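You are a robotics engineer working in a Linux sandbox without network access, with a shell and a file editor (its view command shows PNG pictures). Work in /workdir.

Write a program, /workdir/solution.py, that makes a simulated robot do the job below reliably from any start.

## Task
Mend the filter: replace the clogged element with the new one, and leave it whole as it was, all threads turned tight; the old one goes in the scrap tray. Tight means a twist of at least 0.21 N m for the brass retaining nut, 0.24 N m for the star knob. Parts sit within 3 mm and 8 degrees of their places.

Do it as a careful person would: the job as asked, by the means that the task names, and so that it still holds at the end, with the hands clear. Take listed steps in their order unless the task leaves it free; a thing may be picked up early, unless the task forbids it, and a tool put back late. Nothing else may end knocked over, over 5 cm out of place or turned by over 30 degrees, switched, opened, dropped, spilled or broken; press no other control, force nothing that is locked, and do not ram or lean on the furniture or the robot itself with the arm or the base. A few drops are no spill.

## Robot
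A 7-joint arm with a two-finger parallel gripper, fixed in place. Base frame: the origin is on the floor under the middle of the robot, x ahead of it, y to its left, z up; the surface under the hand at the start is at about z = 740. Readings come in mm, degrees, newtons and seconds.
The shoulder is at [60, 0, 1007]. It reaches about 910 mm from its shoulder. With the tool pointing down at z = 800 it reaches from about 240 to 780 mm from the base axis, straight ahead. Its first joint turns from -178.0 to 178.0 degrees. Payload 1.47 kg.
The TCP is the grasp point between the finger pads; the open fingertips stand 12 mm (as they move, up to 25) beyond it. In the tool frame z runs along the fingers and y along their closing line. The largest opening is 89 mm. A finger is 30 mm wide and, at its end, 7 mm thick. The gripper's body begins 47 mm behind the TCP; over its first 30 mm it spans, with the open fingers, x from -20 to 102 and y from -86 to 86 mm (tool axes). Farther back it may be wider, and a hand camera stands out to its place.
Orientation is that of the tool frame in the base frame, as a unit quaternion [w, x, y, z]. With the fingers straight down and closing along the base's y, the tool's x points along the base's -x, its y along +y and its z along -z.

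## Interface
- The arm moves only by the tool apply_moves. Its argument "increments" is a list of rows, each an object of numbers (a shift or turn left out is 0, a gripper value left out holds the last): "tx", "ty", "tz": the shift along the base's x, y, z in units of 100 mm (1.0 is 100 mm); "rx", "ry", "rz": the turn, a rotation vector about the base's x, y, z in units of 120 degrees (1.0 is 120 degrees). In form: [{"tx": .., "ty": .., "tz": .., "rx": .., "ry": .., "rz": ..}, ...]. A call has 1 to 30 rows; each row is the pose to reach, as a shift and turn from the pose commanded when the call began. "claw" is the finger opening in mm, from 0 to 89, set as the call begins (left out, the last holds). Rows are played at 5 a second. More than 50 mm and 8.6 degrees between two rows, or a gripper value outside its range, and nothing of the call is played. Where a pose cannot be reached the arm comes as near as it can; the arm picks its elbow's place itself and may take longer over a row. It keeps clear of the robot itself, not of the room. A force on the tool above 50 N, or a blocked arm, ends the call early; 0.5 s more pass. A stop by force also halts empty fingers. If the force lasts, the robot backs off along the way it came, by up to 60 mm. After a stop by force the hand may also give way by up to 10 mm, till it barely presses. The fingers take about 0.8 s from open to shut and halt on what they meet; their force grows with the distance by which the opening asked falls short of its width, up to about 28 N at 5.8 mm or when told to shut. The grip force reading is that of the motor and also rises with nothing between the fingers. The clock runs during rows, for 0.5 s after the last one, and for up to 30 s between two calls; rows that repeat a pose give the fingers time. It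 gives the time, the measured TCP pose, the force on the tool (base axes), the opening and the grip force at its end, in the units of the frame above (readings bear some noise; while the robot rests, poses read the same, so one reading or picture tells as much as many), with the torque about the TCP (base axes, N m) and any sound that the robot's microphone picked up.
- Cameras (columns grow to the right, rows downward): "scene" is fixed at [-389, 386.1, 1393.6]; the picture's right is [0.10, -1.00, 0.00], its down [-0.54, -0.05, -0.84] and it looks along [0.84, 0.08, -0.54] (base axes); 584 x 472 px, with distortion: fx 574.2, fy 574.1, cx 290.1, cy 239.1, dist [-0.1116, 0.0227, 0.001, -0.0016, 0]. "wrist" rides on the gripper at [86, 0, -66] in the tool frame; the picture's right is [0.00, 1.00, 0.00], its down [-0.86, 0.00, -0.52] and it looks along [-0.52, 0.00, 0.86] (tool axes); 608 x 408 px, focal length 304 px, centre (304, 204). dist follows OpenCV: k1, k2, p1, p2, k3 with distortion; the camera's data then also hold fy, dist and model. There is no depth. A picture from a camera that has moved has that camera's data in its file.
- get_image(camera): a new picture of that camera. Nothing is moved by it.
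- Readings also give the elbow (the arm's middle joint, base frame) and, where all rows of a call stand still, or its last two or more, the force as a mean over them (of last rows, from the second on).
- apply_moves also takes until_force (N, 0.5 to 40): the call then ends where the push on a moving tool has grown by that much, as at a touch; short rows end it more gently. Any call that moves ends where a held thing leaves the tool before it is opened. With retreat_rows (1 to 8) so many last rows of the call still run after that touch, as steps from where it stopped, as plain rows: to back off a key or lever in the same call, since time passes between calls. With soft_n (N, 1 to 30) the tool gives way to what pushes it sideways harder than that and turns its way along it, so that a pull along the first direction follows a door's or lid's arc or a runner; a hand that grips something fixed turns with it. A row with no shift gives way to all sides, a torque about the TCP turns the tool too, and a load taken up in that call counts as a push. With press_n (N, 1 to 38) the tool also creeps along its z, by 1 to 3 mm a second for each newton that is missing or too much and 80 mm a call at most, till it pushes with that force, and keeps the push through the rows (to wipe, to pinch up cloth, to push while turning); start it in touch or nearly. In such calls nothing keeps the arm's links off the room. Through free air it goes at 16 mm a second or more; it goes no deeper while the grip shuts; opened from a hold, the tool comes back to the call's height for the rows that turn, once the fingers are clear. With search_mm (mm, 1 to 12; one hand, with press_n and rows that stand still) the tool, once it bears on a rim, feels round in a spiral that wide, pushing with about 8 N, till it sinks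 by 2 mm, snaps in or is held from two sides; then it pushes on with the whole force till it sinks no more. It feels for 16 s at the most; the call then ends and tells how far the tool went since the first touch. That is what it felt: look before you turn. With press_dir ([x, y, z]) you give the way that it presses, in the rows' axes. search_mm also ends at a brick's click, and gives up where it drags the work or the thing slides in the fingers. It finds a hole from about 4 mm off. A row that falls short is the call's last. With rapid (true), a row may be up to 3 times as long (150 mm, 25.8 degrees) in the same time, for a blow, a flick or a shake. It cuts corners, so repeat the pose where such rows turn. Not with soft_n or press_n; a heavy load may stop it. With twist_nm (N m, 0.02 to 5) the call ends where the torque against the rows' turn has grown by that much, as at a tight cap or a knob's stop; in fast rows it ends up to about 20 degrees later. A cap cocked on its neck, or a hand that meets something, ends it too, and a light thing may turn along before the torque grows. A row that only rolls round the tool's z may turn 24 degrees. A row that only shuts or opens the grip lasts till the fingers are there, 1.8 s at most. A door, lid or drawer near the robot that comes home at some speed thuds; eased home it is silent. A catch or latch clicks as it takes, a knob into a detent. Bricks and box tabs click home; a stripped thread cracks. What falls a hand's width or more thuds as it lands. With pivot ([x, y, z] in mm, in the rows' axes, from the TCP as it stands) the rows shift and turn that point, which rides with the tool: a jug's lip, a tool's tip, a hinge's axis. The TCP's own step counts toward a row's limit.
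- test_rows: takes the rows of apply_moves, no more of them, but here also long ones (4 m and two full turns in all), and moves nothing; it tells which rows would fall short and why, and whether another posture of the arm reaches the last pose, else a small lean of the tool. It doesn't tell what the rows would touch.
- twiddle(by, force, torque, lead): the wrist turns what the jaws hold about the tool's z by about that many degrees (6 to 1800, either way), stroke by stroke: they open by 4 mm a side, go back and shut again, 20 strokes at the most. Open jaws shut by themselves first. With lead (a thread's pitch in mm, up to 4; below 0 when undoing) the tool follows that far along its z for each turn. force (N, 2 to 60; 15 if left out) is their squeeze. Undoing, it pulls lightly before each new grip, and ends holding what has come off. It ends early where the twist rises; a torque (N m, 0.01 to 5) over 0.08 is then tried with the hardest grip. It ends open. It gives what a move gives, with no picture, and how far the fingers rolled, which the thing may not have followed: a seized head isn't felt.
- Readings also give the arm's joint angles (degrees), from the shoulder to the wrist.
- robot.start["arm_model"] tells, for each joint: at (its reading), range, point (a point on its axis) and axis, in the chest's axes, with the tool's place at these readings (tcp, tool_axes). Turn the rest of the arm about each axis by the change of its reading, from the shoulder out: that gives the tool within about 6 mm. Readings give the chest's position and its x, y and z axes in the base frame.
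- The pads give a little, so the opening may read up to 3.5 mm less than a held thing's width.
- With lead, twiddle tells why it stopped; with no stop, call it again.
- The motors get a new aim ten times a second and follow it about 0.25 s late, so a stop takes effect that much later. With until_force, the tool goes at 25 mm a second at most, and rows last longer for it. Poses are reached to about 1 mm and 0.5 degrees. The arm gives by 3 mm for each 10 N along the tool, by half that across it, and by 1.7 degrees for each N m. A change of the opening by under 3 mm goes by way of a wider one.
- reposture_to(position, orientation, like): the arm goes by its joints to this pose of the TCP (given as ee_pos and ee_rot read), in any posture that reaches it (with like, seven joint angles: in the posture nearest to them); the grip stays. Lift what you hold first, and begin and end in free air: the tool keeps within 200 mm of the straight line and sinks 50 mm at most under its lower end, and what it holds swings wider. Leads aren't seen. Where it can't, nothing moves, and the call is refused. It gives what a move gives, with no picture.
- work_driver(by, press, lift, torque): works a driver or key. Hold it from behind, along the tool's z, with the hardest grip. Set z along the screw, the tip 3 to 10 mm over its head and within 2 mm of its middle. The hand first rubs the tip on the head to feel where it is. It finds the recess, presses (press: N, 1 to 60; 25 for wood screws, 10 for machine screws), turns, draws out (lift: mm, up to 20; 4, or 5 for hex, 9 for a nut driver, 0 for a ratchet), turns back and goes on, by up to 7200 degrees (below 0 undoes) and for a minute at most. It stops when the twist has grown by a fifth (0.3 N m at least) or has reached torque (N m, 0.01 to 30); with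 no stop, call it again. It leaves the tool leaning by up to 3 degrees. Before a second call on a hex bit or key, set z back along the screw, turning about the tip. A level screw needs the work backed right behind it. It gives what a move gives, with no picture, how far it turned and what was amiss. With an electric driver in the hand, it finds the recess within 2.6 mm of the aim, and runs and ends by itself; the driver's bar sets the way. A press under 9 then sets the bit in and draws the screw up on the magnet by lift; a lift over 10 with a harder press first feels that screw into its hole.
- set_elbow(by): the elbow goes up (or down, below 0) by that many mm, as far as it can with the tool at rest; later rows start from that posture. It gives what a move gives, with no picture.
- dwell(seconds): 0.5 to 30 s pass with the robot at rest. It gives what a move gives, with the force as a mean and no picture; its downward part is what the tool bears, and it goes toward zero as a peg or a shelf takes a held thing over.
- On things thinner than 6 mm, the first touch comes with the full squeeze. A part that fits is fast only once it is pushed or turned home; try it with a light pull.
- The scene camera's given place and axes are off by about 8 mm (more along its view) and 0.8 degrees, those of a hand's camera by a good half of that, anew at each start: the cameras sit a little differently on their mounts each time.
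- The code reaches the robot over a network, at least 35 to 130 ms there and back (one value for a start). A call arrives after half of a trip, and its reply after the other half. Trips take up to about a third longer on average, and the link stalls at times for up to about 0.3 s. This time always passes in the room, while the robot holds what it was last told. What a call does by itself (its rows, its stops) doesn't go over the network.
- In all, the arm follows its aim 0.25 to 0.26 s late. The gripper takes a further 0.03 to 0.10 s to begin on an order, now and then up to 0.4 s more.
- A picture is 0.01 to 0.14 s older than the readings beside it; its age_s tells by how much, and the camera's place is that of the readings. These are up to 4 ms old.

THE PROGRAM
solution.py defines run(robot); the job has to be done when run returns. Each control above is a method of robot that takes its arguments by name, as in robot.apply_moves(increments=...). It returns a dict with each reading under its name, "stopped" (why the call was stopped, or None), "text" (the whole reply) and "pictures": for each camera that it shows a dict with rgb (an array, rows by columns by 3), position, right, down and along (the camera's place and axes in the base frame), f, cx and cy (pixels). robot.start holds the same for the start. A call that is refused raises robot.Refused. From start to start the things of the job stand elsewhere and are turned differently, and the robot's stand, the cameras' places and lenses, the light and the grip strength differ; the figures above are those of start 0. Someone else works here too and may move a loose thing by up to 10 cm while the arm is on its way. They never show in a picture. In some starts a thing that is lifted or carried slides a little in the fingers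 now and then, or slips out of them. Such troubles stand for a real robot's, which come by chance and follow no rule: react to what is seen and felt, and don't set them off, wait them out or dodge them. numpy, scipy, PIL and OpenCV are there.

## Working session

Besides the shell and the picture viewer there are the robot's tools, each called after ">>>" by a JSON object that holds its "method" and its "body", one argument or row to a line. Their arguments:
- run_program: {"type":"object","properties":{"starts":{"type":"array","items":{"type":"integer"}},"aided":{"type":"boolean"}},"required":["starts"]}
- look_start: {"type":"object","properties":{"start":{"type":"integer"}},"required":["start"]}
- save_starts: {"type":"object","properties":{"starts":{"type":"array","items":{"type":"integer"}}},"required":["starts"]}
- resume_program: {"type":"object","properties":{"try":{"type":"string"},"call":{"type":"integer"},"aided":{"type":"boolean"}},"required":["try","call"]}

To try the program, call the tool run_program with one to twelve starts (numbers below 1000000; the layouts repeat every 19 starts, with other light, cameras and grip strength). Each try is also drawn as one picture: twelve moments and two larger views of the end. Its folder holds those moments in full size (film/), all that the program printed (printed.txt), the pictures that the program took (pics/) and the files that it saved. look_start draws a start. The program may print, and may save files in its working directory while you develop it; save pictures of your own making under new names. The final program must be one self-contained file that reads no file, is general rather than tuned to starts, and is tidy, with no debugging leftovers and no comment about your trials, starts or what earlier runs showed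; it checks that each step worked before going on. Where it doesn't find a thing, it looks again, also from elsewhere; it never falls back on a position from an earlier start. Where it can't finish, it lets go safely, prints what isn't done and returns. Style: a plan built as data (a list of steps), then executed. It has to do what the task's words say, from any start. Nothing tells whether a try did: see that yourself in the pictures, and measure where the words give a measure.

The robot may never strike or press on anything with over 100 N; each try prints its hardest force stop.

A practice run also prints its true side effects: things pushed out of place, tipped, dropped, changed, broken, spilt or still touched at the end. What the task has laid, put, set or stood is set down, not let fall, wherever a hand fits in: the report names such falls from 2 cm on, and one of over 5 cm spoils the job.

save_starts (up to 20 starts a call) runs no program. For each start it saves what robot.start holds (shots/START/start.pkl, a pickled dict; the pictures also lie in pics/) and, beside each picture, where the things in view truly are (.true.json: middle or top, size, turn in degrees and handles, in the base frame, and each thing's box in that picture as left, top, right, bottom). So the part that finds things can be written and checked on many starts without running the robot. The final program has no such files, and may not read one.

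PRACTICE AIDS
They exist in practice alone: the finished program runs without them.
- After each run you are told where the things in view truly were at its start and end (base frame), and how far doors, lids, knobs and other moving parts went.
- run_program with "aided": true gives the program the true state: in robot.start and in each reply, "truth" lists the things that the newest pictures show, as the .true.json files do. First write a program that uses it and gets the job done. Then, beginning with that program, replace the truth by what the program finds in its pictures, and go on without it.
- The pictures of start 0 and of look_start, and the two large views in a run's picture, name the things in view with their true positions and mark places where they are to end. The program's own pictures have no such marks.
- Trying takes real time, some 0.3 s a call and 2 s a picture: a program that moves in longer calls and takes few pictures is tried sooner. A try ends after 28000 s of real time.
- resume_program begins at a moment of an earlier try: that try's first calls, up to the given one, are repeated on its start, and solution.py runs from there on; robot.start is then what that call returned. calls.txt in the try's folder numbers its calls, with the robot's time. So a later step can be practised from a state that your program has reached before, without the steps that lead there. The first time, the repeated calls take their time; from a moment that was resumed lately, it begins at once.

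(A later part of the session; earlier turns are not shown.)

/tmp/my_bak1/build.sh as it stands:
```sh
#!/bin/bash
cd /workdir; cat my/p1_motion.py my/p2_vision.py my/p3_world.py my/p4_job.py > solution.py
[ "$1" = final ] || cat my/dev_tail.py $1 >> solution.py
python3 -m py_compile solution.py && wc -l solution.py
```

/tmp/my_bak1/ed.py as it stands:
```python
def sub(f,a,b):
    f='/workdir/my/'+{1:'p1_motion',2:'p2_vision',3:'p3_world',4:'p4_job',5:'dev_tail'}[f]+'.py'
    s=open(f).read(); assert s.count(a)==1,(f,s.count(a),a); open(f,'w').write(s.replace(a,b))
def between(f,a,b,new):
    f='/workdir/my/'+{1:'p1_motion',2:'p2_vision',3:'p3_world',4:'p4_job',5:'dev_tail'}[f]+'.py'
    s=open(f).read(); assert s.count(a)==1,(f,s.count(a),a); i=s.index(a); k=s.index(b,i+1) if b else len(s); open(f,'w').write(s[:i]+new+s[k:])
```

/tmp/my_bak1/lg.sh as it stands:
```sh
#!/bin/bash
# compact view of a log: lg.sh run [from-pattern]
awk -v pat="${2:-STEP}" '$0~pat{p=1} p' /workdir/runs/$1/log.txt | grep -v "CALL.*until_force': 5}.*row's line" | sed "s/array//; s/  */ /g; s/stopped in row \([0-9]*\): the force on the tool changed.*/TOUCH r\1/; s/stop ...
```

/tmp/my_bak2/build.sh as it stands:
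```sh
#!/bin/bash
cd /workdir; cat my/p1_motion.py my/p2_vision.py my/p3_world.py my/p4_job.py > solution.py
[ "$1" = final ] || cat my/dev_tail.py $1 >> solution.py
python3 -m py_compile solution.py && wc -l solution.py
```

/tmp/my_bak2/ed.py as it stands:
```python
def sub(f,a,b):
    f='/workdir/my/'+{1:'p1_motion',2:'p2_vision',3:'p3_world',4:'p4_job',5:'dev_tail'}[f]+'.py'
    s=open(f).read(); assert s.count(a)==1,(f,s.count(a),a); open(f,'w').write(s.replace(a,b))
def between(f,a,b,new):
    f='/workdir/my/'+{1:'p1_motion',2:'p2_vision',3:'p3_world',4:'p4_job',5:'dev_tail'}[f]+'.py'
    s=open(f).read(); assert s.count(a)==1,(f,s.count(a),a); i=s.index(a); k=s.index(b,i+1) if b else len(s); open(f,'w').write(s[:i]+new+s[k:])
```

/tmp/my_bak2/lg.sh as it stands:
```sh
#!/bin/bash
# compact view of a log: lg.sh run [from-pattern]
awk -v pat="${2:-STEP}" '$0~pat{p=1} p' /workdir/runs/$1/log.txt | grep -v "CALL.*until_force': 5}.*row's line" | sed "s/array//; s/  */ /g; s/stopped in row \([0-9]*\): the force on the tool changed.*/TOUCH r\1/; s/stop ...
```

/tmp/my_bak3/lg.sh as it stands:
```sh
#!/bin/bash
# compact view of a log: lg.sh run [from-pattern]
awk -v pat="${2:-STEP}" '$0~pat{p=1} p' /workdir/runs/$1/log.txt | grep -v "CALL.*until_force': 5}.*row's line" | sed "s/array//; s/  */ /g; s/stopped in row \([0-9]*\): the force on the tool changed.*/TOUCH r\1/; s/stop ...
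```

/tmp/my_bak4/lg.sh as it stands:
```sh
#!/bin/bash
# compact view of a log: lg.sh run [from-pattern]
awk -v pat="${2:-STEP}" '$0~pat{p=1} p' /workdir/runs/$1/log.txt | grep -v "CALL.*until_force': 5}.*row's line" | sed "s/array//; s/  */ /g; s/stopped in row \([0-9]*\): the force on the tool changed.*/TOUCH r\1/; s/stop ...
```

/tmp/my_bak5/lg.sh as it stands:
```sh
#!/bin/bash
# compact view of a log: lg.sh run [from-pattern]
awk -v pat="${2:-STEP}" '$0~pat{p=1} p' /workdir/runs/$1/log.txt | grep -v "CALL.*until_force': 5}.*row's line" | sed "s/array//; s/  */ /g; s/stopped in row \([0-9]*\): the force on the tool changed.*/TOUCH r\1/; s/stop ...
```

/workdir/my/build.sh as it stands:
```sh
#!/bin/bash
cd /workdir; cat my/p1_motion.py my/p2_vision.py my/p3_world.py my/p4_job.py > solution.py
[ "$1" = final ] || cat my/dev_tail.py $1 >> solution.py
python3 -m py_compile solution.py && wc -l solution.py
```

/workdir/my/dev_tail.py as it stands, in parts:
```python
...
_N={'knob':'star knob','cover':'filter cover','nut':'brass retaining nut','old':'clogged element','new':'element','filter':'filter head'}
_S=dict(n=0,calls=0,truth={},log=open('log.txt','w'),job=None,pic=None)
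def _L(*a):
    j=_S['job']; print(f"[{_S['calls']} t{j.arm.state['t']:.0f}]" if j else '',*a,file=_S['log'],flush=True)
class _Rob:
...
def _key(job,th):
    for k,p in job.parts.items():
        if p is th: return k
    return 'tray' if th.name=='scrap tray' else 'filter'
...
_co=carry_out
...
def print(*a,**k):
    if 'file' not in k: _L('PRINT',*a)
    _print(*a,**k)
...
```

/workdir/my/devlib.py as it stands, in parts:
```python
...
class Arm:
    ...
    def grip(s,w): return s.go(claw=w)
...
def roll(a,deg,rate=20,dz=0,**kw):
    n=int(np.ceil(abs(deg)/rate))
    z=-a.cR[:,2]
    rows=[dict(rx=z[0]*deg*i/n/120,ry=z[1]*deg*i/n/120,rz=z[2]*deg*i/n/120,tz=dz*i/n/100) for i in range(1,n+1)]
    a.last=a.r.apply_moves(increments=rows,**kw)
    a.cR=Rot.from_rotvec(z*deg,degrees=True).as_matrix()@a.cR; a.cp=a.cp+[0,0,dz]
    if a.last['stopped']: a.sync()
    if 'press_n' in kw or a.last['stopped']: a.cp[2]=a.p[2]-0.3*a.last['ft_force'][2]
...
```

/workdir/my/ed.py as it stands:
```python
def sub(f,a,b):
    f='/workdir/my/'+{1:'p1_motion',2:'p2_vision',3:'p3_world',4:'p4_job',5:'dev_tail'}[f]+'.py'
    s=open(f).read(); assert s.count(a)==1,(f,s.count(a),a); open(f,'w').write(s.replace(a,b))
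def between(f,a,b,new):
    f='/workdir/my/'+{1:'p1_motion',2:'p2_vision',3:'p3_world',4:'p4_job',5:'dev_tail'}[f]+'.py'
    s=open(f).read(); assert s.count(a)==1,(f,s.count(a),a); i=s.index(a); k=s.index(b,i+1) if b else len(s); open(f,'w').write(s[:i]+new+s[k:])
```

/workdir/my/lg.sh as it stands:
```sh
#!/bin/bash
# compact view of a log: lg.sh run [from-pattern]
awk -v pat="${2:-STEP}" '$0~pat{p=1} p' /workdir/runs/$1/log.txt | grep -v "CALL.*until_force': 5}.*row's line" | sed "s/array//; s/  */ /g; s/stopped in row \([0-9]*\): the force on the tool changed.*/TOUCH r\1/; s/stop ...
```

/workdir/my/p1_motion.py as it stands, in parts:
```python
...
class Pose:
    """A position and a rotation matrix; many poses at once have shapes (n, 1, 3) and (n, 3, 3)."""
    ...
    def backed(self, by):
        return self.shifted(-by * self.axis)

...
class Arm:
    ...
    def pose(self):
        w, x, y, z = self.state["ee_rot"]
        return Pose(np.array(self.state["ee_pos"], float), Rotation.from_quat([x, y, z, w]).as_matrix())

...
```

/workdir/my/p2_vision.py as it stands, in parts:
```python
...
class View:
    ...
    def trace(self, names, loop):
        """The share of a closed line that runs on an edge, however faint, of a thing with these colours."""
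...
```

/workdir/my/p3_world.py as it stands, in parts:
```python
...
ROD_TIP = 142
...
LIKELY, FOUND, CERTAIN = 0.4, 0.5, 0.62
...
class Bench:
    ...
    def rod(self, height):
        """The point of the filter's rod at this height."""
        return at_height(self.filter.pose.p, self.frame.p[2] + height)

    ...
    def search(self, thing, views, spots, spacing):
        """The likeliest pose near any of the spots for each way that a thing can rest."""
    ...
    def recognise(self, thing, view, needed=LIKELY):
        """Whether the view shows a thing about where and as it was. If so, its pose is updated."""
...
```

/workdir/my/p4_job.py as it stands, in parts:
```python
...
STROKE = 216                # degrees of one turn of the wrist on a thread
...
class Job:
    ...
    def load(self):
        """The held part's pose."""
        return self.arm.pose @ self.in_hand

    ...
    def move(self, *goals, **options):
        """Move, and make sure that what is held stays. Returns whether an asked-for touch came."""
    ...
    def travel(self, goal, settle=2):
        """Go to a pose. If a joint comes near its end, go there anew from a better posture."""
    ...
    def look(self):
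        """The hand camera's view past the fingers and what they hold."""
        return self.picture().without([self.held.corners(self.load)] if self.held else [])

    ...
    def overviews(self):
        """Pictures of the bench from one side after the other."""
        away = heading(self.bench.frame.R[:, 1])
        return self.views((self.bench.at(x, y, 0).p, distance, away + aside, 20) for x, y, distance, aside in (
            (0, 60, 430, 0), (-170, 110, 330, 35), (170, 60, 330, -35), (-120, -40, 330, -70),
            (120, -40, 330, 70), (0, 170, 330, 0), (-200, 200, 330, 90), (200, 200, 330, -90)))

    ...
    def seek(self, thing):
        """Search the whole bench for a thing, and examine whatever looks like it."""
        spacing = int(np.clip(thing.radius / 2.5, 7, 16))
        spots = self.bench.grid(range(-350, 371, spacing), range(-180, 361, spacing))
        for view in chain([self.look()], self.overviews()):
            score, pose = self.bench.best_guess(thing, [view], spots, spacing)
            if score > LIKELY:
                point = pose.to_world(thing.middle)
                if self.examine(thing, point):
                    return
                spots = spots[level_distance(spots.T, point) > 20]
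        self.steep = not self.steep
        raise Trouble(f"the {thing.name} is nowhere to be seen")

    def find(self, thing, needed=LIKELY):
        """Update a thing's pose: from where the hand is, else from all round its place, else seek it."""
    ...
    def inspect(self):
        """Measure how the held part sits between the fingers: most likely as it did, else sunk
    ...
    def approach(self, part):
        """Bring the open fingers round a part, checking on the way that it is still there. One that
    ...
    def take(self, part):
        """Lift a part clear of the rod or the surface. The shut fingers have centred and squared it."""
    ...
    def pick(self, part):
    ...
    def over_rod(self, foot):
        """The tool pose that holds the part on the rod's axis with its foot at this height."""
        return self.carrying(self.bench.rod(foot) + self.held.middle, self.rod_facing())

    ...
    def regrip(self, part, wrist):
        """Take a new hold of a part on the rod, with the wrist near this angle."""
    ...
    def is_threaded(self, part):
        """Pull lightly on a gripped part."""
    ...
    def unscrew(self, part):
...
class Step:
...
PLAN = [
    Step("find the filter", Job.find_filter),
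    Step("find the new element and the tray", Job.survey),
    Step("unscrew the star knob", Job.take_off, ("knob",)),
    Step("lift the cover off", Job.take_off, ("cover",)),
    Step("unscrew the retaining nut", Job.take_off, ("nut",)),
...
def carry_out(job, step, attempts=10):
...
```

```bash
cd /workdir; my/lg.sh 038_start3007 "unscrew the star" 210 | sed -n '1,44p'; echo; my/lg.sh 038_start3012 "unscrew the retaining" 210 | sed -n '14,42p'
```

```text
[33 t59] ==== STEP unscrew the star knob
[33 t59] grasp knob [439.9 100.2 907.5] wrist -58 lean 0 play 18
[35 t64] CALL reposture_to [439.7, 99.7, 1119.5] F [0.2, -1.0, 0.1] T 0.0 gap 88.9 | None | 
[35 t68] UNWOUND [114.5, -4.0, -130.8, 119.2, -3.5, 58.1, 96.8] -> [14.6, -24.2, 0.0, 118.2, 0.2, 76.0, -0.4] held None
[38 t72] v17 recognise knob True (0.93, 0) err [0.1 0.1 0. ] tilt 0.0/0 [ 0.1 0.2 122. ] (filter 0.88 at [ 0.2 -0.2] e0.3)
[38 t72] grasp knob [440.1 100.1 907.5] wrist -75 lean 0 play 18
[41 t77] v18 recognise knob True (0.87, 0) err [-0.1 0.5 0. ] tilt 0.0/0 [ -0.3 0. 122. ] (filter 0.94 at [0.1 0.1] e0.1)
[46 t85] stroke knob 216 {} False h 122.6 F [-1.9 -2.1 0.5] T 0.01 gap 34.0
[51 t94] stroke knob 216 {} False h 123.2 F [0.8 0.6 0.5] T 0.0 gap 33.8
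[56 t102] stroke knob 216 {} False h 123.8 F [ 1. -0.1 0.1] T 0.03 gap 33.8
[61 t110] stroke knob 216 {} False h 124.4 F [0.5 0.4 0.1] T 0.03 gap 34.1
[66 t119] stroke knob 216 {} False h 125.0 F [ 0.9 0.4 -0.8] T 0.0 gap 34.2
[71 t128] stroke knob 216 {} False h 125.6 F [-0.6 0.7 -0.7] T 0.01 gap 33.7
[76 t137] stroke knob 216 {} False h 126.2 F [ 0.9 0.3 -0.2] T -0.02 gap 33.9
[81 t145] stroke knob 216 {} False h 126.8 F [-0.5 0.9 1.1] T -0.02 gap 34.0
[86 t154] stroke knob 216 {} False h 127.4 F [-0.1 0.5 0.4] T 0.02 gap 34.1
[91 t162] stroke knob 216 {} False h 128.0 F [0.8 0.7 0.2] T -0.02 gap 34.1
[97 t172] stroke knob 216 {} False h 128.0 F [-0.1 -0.4 -0.4] T 0.0 gap 34.0
[103 t177] LETGO take star knob foot 147 gap 0.0 (([ 0., 0., 139.]), 0)
[104 t177]  {'until_force': 12} [440.0, 100.1, 935.5] F [-0.4, -0.4, 0.0] T 0.0 gap 0.0 | stopped in row 2: the held thing left the tool
[104 t178] PRINT unscrew the star knob: the star knob slipped out of the fingers
[108 t183] v19 guess1 knob 0.91 [(0.39, 0), (0.38, 40), (0.2, 90), (0.34, 180), (0.91, 0)] err [ 0.2 -0. -1. ] tilt 0.0/0 [ 0. 0. 139.]
[115 t196] v22 guess3 knob 0.92 [(0.15, 0), (0.15, 40), (0.13, 90), (0.15, 180), (0.91, 0), (0.92, 0), (0.92, 0)] err [ 0. 0.1 -0.7] tilt 0.0/0 [ 0. 0. 139.]
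[115 t196] grasp knob [440. 100.1 912.8] wrist -75 lean 0 play 18
[119 t207] v23 recognise knob True (0.93, 0) err [ 0.1 0.1 -0.9] tilt 0.0/0 [ 0.1 0.2 127.1] (filter 0.9 at [-0.3 -0.1] e0.5)
[119 t207] grasp knob [440.1 100.1 912.6] wrist -74 lean 0 play 18
[122 t210] v24 recognise knob True (0.88, 0) err [-0.1 -0.6 -1.1] tilt 0.0/0 [ 0.8 0. 126.9] (filter 0.94 at [ 0.4 -0. ] e0.3)
[127 t219] stroke knob 216 {} False h 127.5 F [-2.9 0.5 0.1] T -0.3 gap 35.6
[132 t229] stroke knob 216 {} False h 128.0 F [-3.3 -0.5 0.9] T -0.41 gap 35.5
[138 t239] stroke knob 216 {} False h 128.0 F [ 3.9 -8.6 -0.2] T 0.02 gap 35.6
[144 t249] stroke knob 216 {} False h 128.0 F [-3. 3.6 0.8] T 0.02 gap 35.5
[146 t252] rest [ 75. 108. 0.] 0 0
[148 t258] v25 inspect knob 0.88 was (([ 1.4, -0. , 26.8]), -0.1) now [ 0.6 -0.1 27. ] -0.0 err [ 1.9 -0.4 0.5] tilt 0.3/0 gap 35.5
[148 t258] rest [ 75. 108. 0.] 0 0
[150 t260]  {'until_force': 3} [548.3, 22.6, 785.5] F [0.6, 0.0, -0.1] T -0.02 gap 35.5 | TOUCH r5
[153 t265] v26 recognise knob True (0.82, 0) err [0. 0.3 0. ] tilt 0.0/0 [ 78.5 107.6 0. ] 
[153 t265] ==== STEP lift the cover off
[153 t265] grasp cover [439.9 99.8 869.5] wrist -76 lean 0 play 18
[156 t272] v27 recognise cover True (0.72, 0) err [ 0.2 -0. -0.5] tilt 0.0/0 [ 2.2 0.3 32. ] (filter 0.9 at [2.8 0.3] e0.4)
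[156 t272] grasp cover [440.2 98. 869.5] wrist -89 lean 0 play 18
[159 t277] v28 recognise cover True (0.68, 0) err [ 0.2 -0.4 -0.5] tilt 0.0/0 [ 2.6 0.3 32. ] (filter 0.93 at [3. 0.4] e0.4)
[165 t286] LETGO take cover foot 113 gap 0.3 (([ 2., 0., 77.]), 0)
[166 t288] PRINT lift the cover off: the cover slipped out of the fingers
[170 t292] v29 guess1 cover 0.79 [(0.15, 0), (0.06, 90), (0.14, 180), (0.79, 0)] err [-0.2 0.3 -0.5] tilt 0.0/0 [ 2. -0. 77.]

[225 t395] stroke nut 216 {} False h 102.1 F [ 0.6 1.4 -3. ] T 0.03 gap 31.2
[230 t405] stroke nut 216 {} False h 103.0 F [-0.4 -0.5 0.9] T -0.03 gap 31.3
[236 t415] stroke nut 216 {} False h 103.0 F [-1.7 -0.3 0.1] T -0.02 gap 31.7
[242 t421] LETGO take retaining nut foot 131 gap 5.4 (([ 4., 1., 111.]), 0)
[243 t421]  {'until_force': 12} [172.4, 520.1, 917.6] F [0.5, -3.2, 0.3] T -0.02 gap 5.4 | TOUCH r4
[243 t422] PRINT unscrew the retaining nut: the retaining nut slipped out of the fingers
[247 t427] v37 guess1 nut 0.77 [(0.25, 0), (0.58, 90), (0.24, 180), (0.77, 0)] err [-0.2 -0. -0.3] tilt 0.0/0 [ 5. 0. 111.]
[254 t440] v40 guess3 nut 0.76 [(0.16, 0), (0.28, 90), (0.15, 180), (0.75, 0), (0.65, 0), (0.76, 0)] err [-0.4 -0.1 -0.2] tilt 0.0/0 [ 4. -0. 111.]
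[254 t440] grasp nut [172.6 519.9 888.8] wrist -65 lean 0 play 18
[258 t449] v41 recognise nut True (0.74, 0) err [ 0. -0.2 -0.8] tilt 0.0/0 [ 4.8 0.1 102.2] (filter 0.92 at [ 4.5 -0.1] e0.3)
[258 t449] grasp nut [173. 519.8 888.2] wrist -65 lean 0 play 18
[261 t453] v42 recognise nut True (0.79, 0) err [-0.3 0.2 0.2] tilt 0.0/0 [ 4.3 0.1 103.1] (filter 0.92 at [ 4.6 -0. ] e0.2)
[266 t462] stroke nut 216 {} False h 103.1 F [-1. -2.9 1.3] T -0.22 gap 32.1
[272 t471] stroke nut 216 {} False h 103.1 F [-1.7 -1.6 0.1] T -0.29 gap 31.9
[278 t482] stroke nut 216 {} False h 103.1 F [-0.7 -0.3 -0.5] T -0.32 gap 31.4
[284 t492] stroke nut 216 {} False h 103.1 F [1.6 3.1 0.3] T -0.42 gap 31.7
[286 t496] rest [ 0. 108. 0.] 0 0
[288 t502] v43 inspect nut 0.97 was (([-0.6, -0. , 27.6]), 0.2) now [-0.9 0.1 27.6] 0.3 err [ 0.1 -0.2 -0.7] tilt 0.1/0 gap 31.7
[288 t502] rest [ 0. 108. 0.] 0 0
[290 t504]  {'until_force': 3} [246.0, 600.4, 785.5] F [-0.6, -0.4, 0.6] T -0.02 gap 31.7 | TOUCH r6
[293 t509] v44 recognise nut True (0.88, 0) err [0.2 0. 0.1] tilt 0.0/0 [ -0.3 108.5 0. ] 
[293 t509] ==== STEP put the clogged element in the scrap tray
[293 t509] grasp old [172.8 519.9 858.6] wrist -65 lean 0 play 18
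[296 t516] v45 recognise old True (0.64, 0) err [-0.2 0.6 0.2] tilt 0.0/0 [ 3.4 1.2 38.6] (filter 0.91 at [3.7 0.9] e0.3)
[296 t516] grasp old [172.8 521.6 859.2] wrist -77 lean 0 play 18
[299 t520] v46 recognise old True (0.54, 0) err [-0.5 0.7 0.3] tilt 0.0/0 [ 3.1 1. 38.7] (filter 0.92 at [4. 0.9] e0.1)
[305 t529] LETGO take clogged element foot 111 gap 0.2 (([ 4., 1., 66.]), 0)
[306 t532] PRINT put the clogged element in the scrap tray: the clogged element slipped out of the fingers
[310 t536] v47 guess1 old 0.74 [(0.33, 0), (0.22, 90), (0.74, 0)] err [-0.4 0.4 -0.4] tilt 0.0/0 [ 3. 1. 66.]
```

```bash
cd /workdir; my/lg.sh 038_start3004 "v80 " 250 | sed -n '1,24p'; python3 - <<'E'
import pickle
tr=pickle.load(open('/workdir/runs/038_start3007/trace.pkl','rb'))
import re
t0=[float(re.search(r' t(\d+)\]',l)[1]) for l in open('/workdir/runs/038_start3007/log.txt') if ' v24 ' in l][0]
for r in tr:
    if t0<r[0]<t0+48: print(r[0],r[1],r[2],'F',r[4],'T',r[5],'gap',r[6],r[9] and r[9][:20])
E
```

```text
[405 t722] v80 recognise new True (0.6, 0) err [ 0. 0. -0.] tilt 0.0/180 [ 0.5 -6.3 38. ] (filter 0.93 at [ 0.9 -5.7] e0.3)
[405 t722] grasp new [307. 377. 859.] wrist -86 lean 0 play 18
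[408 t726] v81 recognise new True (0.71, 0) err [-0.4 -0. -0. ] tilt 0.0/180 [ 0.2 -6.7 38. ] (filter 0.93 at [ 0.9 -6.1] e0.6)
[414 t735] LETGO take new element foot 93 gap 5.5 (([ 0., -6., 66.]), 180)
[415 t735]  {'until_force': 12} [304.3, 373.8, 915.6] F [-4.6, -5.8, 0.7] T 0.0 gap 5.5 | TOUCH r4
[415 t736] PRINT put the new element on: the new element slipped out of the fingers
[419 t742] v82 guess1 new 0.33 [(0.25, 0), (0.18, 90), (0.33, 0)] err [ 1.8 1.4 -0. ] tilt 0.0/180 [ 1. -9. 66.]
[422 t748] v83 guess1 new 0.42 [(0.14, 0), (0.19, 90), (0.42, 0)] err [ 4.6 4.2 15. ] tilt 0.0/180 [ 1. -5. 81.]
[428 t763] v86 guess3 new 0.39 [(0.11, 0), (0.1, 90), (0.35, 0), (0.25, 0), (0.39, 0), (0.19, 37), (0.17, 152), (0.35, 0), (0.25, 0), (0.39, 0)] err [1.3 1.7 1.6] tilt 0.0/180 [ 1. -9. 68.]
[430 t773] v87 guess1 new 0.24 [(0.11, 0), (0.24, 90)] err [ -2.1 30.3 -14. ] tilt 90.0/180 [-22. 9. 52.]
[432 t778] v88 guess1 new 0.25 [(0.23, 0), (0.25, 90)] err [ 18.7 -19.6 -14. ] tilt 90.0/180 [ 28. -12. 52.]
[434 t782] v89 guess1 new 0.31 [(0.31, 0), (0.05, 90)] err [-56.6 20.1 -28. ] tilt 0.0/180 [-53. -37. 38.]
[436 t788] v90 guess1 new 0.29 [(0.29, 0), (0.12, 90)] err [ 33.3 -50.7 -28. ] tilt 0.0/180 [ 61. -24. 38.]
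[438 t792] v91 guess1 new 0.27 [(0.27, 0), (0.24, 90)] err [-19.3 -1.3 -6. ] tilt 0.0/180 [-12. -26. 60.]
[440 t797] v92 guess1 new 0.11 [(0.11, 0), (0.02, 90)] err [-305.4 152. -56. ] tilt 0.0/180 [-323. -119. 10.]
[443 t805] v93 guess1 new 0.12 [(0.08, 0), (0.12, 90)] err [532.5 -3. -64. ] tilt 90.0/180 [381. 362. 2.]
[443 t805] PRINT put the new element on: the new element is nowhere to be seen
[447 t810] v94 guess1 new 0.19 [(0.08, 0), (0.19, 90), (0.0, 0)] err [ 29.4 -46.1 -36. ] tilt 90.0/180 [ 55. -23. 30.]
[449 t815] v95 guess1 new 0.41 [(0.11, 0), (0.2, 90), (0.41, 0)] err [ 4.7 4.4 16.6] tilt 0.0/180 [ 1. -5. 83.]
[455 t829] v98 guess3 new 0.29 [(0.16, 0), (0.06, 90), (0.29, 0), (0.19, 0), (0.27, 0), (0.16, 19), (0.14, 13), (0.29, 0), (0.19, 0), (0.27, 0)] err [2.8 3.4 0.1] tilt 0.0/180 [ 1. -7. 66.]
[457 t840] v99 guess1 new 0.23 [(0.11, 0), (0.23, 90)] err [ -1.3 29.7 -14. ] tilt 90.0/180 [-21. 9. 52.]
[459 t844] v100 guess1 new 0.26 [(0.23, 0), (0.26, 90)] err [ 17.7 -18.3 -14. ] tilt 90.0/180 [ 27. -12. 52.]
[461 t848] v101 guess1 new 0.3 [(0.3, 0), (0.11, 90)] err [-56.4 20.1 -28. ] tilt 0.0/180 [-53. -37. 38.]
[463 t854] v102 guess1 new 0.28 [(0.28, 0), (0.13, 90)] err [ 32.6 -51.4 -28. ] tilt 0.0/180 [ 61. -25. 38.]
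210.3 {'until_force': 5} [441.0, 100.0, 912.1] F [-0.1, 0.1, -0.8] T [0.04, 0.0, 0.0] gap 52.2 None
211.4 {'claw': 47.3} [441.0, 100.0, 912.2] F [0.1, -0.1, 0.7] T [-0.02, 0.01, 0.0] gap 46.9 None
213.8 {} [440.4, 99.7, 912.8] F [-0.2, 0.7, 0.0] T [0.01, 0.0, 0.04] gap 46.9 None
215.0 {} [440.4, 99.8, 912.6] F [0.2, -0.1, -0.1] T [-0.01, 0.01, 0.01] gap 46.9 None
216.2 {'claw': 0.0} [439.9, 100.6, 912.9] F [2.0, -0.3, 0.0] T [0.0, -0.02, -0.02] gap 34.3 None
218.7 {} [438.6, 99.1, 912.4] F [-2.9, 0.5, 0.1] T [-0.01, 0.01, -0.3] gap 35.6 None
220.3 {'claw': 47.3} [438.6, 99.1, 912.4] F [1.1, 0.3, 0.2] T [0.0, 0.01, -0.04] gap 47.1 None
222.9 {} [439.8, 99.7, 912.8] F [0.0, 0.3, -0.3] T [0.02, 0.01, 0.01] gap 47.1 None
224.1 {} [439.9, 99.8, 912.8] F [-0.8, 0.1, -0.4] T [0.02, -0.01, 0.02] gap 47.1 None
225.7 {'claw': 0.0} [439.0, 99.8, 913.1] F [-4.6, -0.7, 1.7] T [-0.03, -0.05, 0.02] gap 35.0 None
228.8 {} [439.1, 99.1, 913.0] F [-3.3, -0.5, 0.9] T [-0.05, 0.05, -0.41] gap 35.5 None
230.1 {'until_force': 5} [439.3, 99.4, 913.1] F [-1.7, -1.2, 0.0] T [-0.02, 0.03, -0.02] gap 35.5 stopped in row 3: th
231.0 {'claw': 47.3} [439.9, 100.2, 913.0] F [-0.9, -0.1, 0.2] T [0.0, 0.01, 0.02] gap 47.4 None
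233.6 {} [439.9, 100.5, 913.2] F [0.0, 1.1, -0.2] T [-0.01, 0.0, 0.01] gap 47.4 None
234.8 {} [440.1, 100.3, 913.3] F [-0.7, -0.6, -0.5] T [0.01, -0.03, 0.0] gap 47.4 None
236.4 {'claw': 0.0} [440.1, 100.3, 913.4] F [0.0, 0.0, 0.5] T [0.0, 0.0, -0.02] gap 35.6 None
239.0 {} [441.4, 95.5, 913.6] F [3.9, -8.6, -0.2] T [-0.16, -0.06, 0.02] gap 35.6 None
240.4 {'until_force': 5} [441.1, 95.6, 915.5] F [0.6, -0.6, -0.1] T [0.02, -0.02, 0.02] gap 35.6 stopped in row 3: th
241.3 {'claw': 47.3} [441.0, 95.6, 915.5] F [0.0, -0.2, -0.3] T [0.0, -0.03, 0.02] gap 47.4 None
243.9 {} [441.1, 96.5, 915.8] F [0.8, -0.3, 0.3] T [-0.03, 0.04, -0.02] gap 47.4 None
245.1 {} [441.2, 96.3, 913.9] F [0.4, 0.1, -1.1] T [0.01, -0.01, -0.01] gap 47.4 None
246.3 {'claw': 0.0} [440.7, 96.3, 913.9] F [-2.9, 1.0, -0.1] T [0.03, 0.02, 0.02] gap 35.5 None
248.9 {} [439.8, 97.6, 913.5] F [-3.0, 3.6, 0.8] T [0.1, 0.04, 0.02] gap 35.5 None
250.1 {'until_force': 5} [439.8, 97.6, 916.8] F [-2.0, 4.3, -1.7] T [0.08, 0.02, -0.01] gap 35.5 None
251.7 {'until_force': 12} [441.2, 96.3, 940.2] F [-0.5, 0.1, -0.6] T [0.03, -0.05, -0.01] gap 35.5 None
257.8 {} [548.2, 22.6, 830.0] F [0.7, 0.7, 0.1] T [0.02, -0.03, 0.0] gap 35.5 None
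```

```bash
cd /workdir; cat > /tmp/e4.py <<'E'
exec(open('/workdir/my/ed.py').read())
sub(4,'''        for view in chain([self.look()], self.overviews()):
''','''        for view in chain([self.look()], self.overviews()):
            self.bench.recognise(self.bench.filter, view, CERTAIN)
''')
E
python3 /tmp/e4.py; cat > my/x_jam.py <<'E'

# ---- practice only: how does a part that fell on its thread come free?
def _st(j,p,tag):
    j.robot.get_image(camera='wrist'); t=_S['truth'].get(_N[_key(j,p)]); f=_S['truth'].get('filter head')
    _L('X',tag,'z',round(j.arm.pose.p[2],1),'F',j.arm.force,'T',j.arm.twist,'gap',j.arm.gap,'part',t and (t['centre'][2],t['yaw'],t['tilt']),'filter',f and (f['centre'][:2],f['yaw']))
def _drop(j,p,h):
    j.travel(j.over_rod(ROD_TIP+14)); j.inspect(); j.find(j.bench.filter); j.move(j.over_rod(ROD_TIP+5),step=5,settle=2)
    j.move(j.over_rod(p.thread_start+h),step=3,until_force=7); j.held=None; j.arm.grip(p.width+14); j.arm.move(settle=3)
    p.pose=Pose(j.bench.rod(p.thread_start),(j.arm.pose@j.in_hand).R); j.move(j.arm.aim.backed(60),step=20,settle=2); j.approach(p); _st(j,p,f'DROPPED {p.name} from {h}')
def _trial(j,p,h,mode):
    _L('==== STEP trial',p.name,h,mode); _drop(j,p,h); j.regrip(p,STROKE/2-(90 if mode=='cw' else 0)); _st(j,p,'gripped')
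    free=not j.is_threaded(p); _st(j,p,f'pull free={free}')
    if not free:
        if mode=='cw':
            j.regrip(p,STROKE/2-90)
            for i in range(3): j.arm.roll(-30); _st(j,p,'cw30')
            for i in range(7): j.arm.roll(30); _st(j,p,'ccw30')
        elif mode=='rise':
            for i in range(7): j.arm.roll(30,0.6); _st(j,p,'ccw30 rise')
        elif mode=='wiggle':
            for i in range(4): j.arm.roll(25,0.6); _st(j,p,'ccw'); j.arm.roll(-25,0.6); _st(j,p,'cw')
        free=not j.is_threaded(p); _st(j,p,f'pull free={free}')
        if not free: j.unscrew(p)
    j.take(p)
def run(robot):
    np.set_printoptions(legacy='1.25',suppress=True)
    j=Job(_Rob(robot))
    for st in PLAN[:2]: carry_out(j,st)
    for name,sts in (('knob',PLAN[2:4]),('nut',[])):
        p=j.parts[name]
        for h,mode in ((-9,'cw'),(11,'cw'),(11,'rise'),(11,'wiggle'),(3,'cw')) if name=='knob' else ((-9,'cw'),(30,'cw'),(30,'rise'),(30,'wiggle'),(8,'cw')):
            _co(j,Step('x',lambda j:(j.pick(p),_trial(j,p,h,mode))),2)
        for st in sts: carry_out(j,st)
E
my/build.sh my/x_jam.py
```

```text
1875 solution.py
```

>>> {"method": "run_program", "body": {
  "starts": [3007,3012],
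  "aided": true
}}

```text
start 3007: the program ran to its end; ended at 725 s after 635 calls; force stops 0; side effects: fl retainer is still touched; picture: runs/039_start3007/film.png
truly, at the start (base frame, mm): element middle [475.0, 264.0, 786.0], turned -49.0 degrees; filter cover middle [440.0, 100.0, 835.0], turned -90.0 degrees; star knob middle [440.0, 100.0, 891.0], turned -90.0 degrees; scrap tray top [535.0, -95.0, 762.0], turned -90.0 degrees; filter head middle [440.0, 100.0, 829.0], turned -90.0 degrees; filter kit board middle [460.0, 100.0, 749.0], turned -90.0 degrees
truly, at the end (base frame, mm): element middle [475.0, 264.0, 786.0], turned -49.0 degrees; filter cover middle [548.0, 151.0, 803.0], turned -163.0 degrees; brass retaining nut middle [438.0, 101.0, 922.0], turned 3.0 degrees; star knob middle [550.0, 26.0, 769.0], turned -69.0 degrees; clogged element middle [439.0, 100.0, 824.0], turned -89.0 degrees; scrap tray top [535.0, -95.0, 762.0], turned -90.0 degrees; filter head middle [439.0, 100.0, 829.0], turned -89.0 degrees; filter kit board middle [460.0, 100.0, 749.0], turned -90.0 degrees; scrap tray middle [535.0, -95.0, 773.0], turned -90.0 degrees; filter leaflet middle [740.0, 103.0, 873.0], turned -88.0 degrees; knurled collet nut middle [540.0, 480.0, 752.0], turned 90.0 degrees

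start 3012: the program ran to its end; ended at 832 s after 707 calls; force stops 0; side effects: fl retainer is still touched; picture: runs/039_start3012/film.png
truly, at the start (base frame, mm): element middle [217.0, 804.0, 759.0], turned 131.0 degrees; filter cover middle [170.0, 523.0, 835.0], turned -45.0 degrees; star knob middle [170.0, 523.0, 891.0], turned -45.0 degrees; scrap tray top [375.0, 453.0, 762.0], turned -45.0 degrees; scrap tray middle [375.0, 453.0, 773.0], turned -45.0 degrees; filter head middle [170.0, 523.0, 829.0], turned -45.0 degrees; filter kit board middle [184.0, 537.0, 749.0], turned -45.0 degrees
truly, at the end (base frame, mm): element middle [217.0, 804.0, 759.0], turned 131.0 degrees; filter cover middle [78.0, 645.0, 803.0], turned -91.0 degrees; brass retaining nut middle [171.0, 519.0, 920.0], turned -171.0 degrees; star knob middle [299.0, 546.0, 769.0], turned -77.0 degrees; clogged element middle [171.0, 520.0, 824.0], turned -35.0 degrees; filter head middle [171.0, 519.0, 829.0], turned -34.0 degrees; filter kit board middle [184.0, 537.0, 749.0], turned -45.0 degrees; scrap tray middle [375.0, 453.0, 773.0], turned -45.0 degrees; filter leaflet middle [439.0, 795.0, 873.0], turned -60.0 degrees; knurled collet nut middle [-28.0, 863.0, 752.0], turned 135.0 degrees
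x: the retaining nut slipped out of the fingers
```

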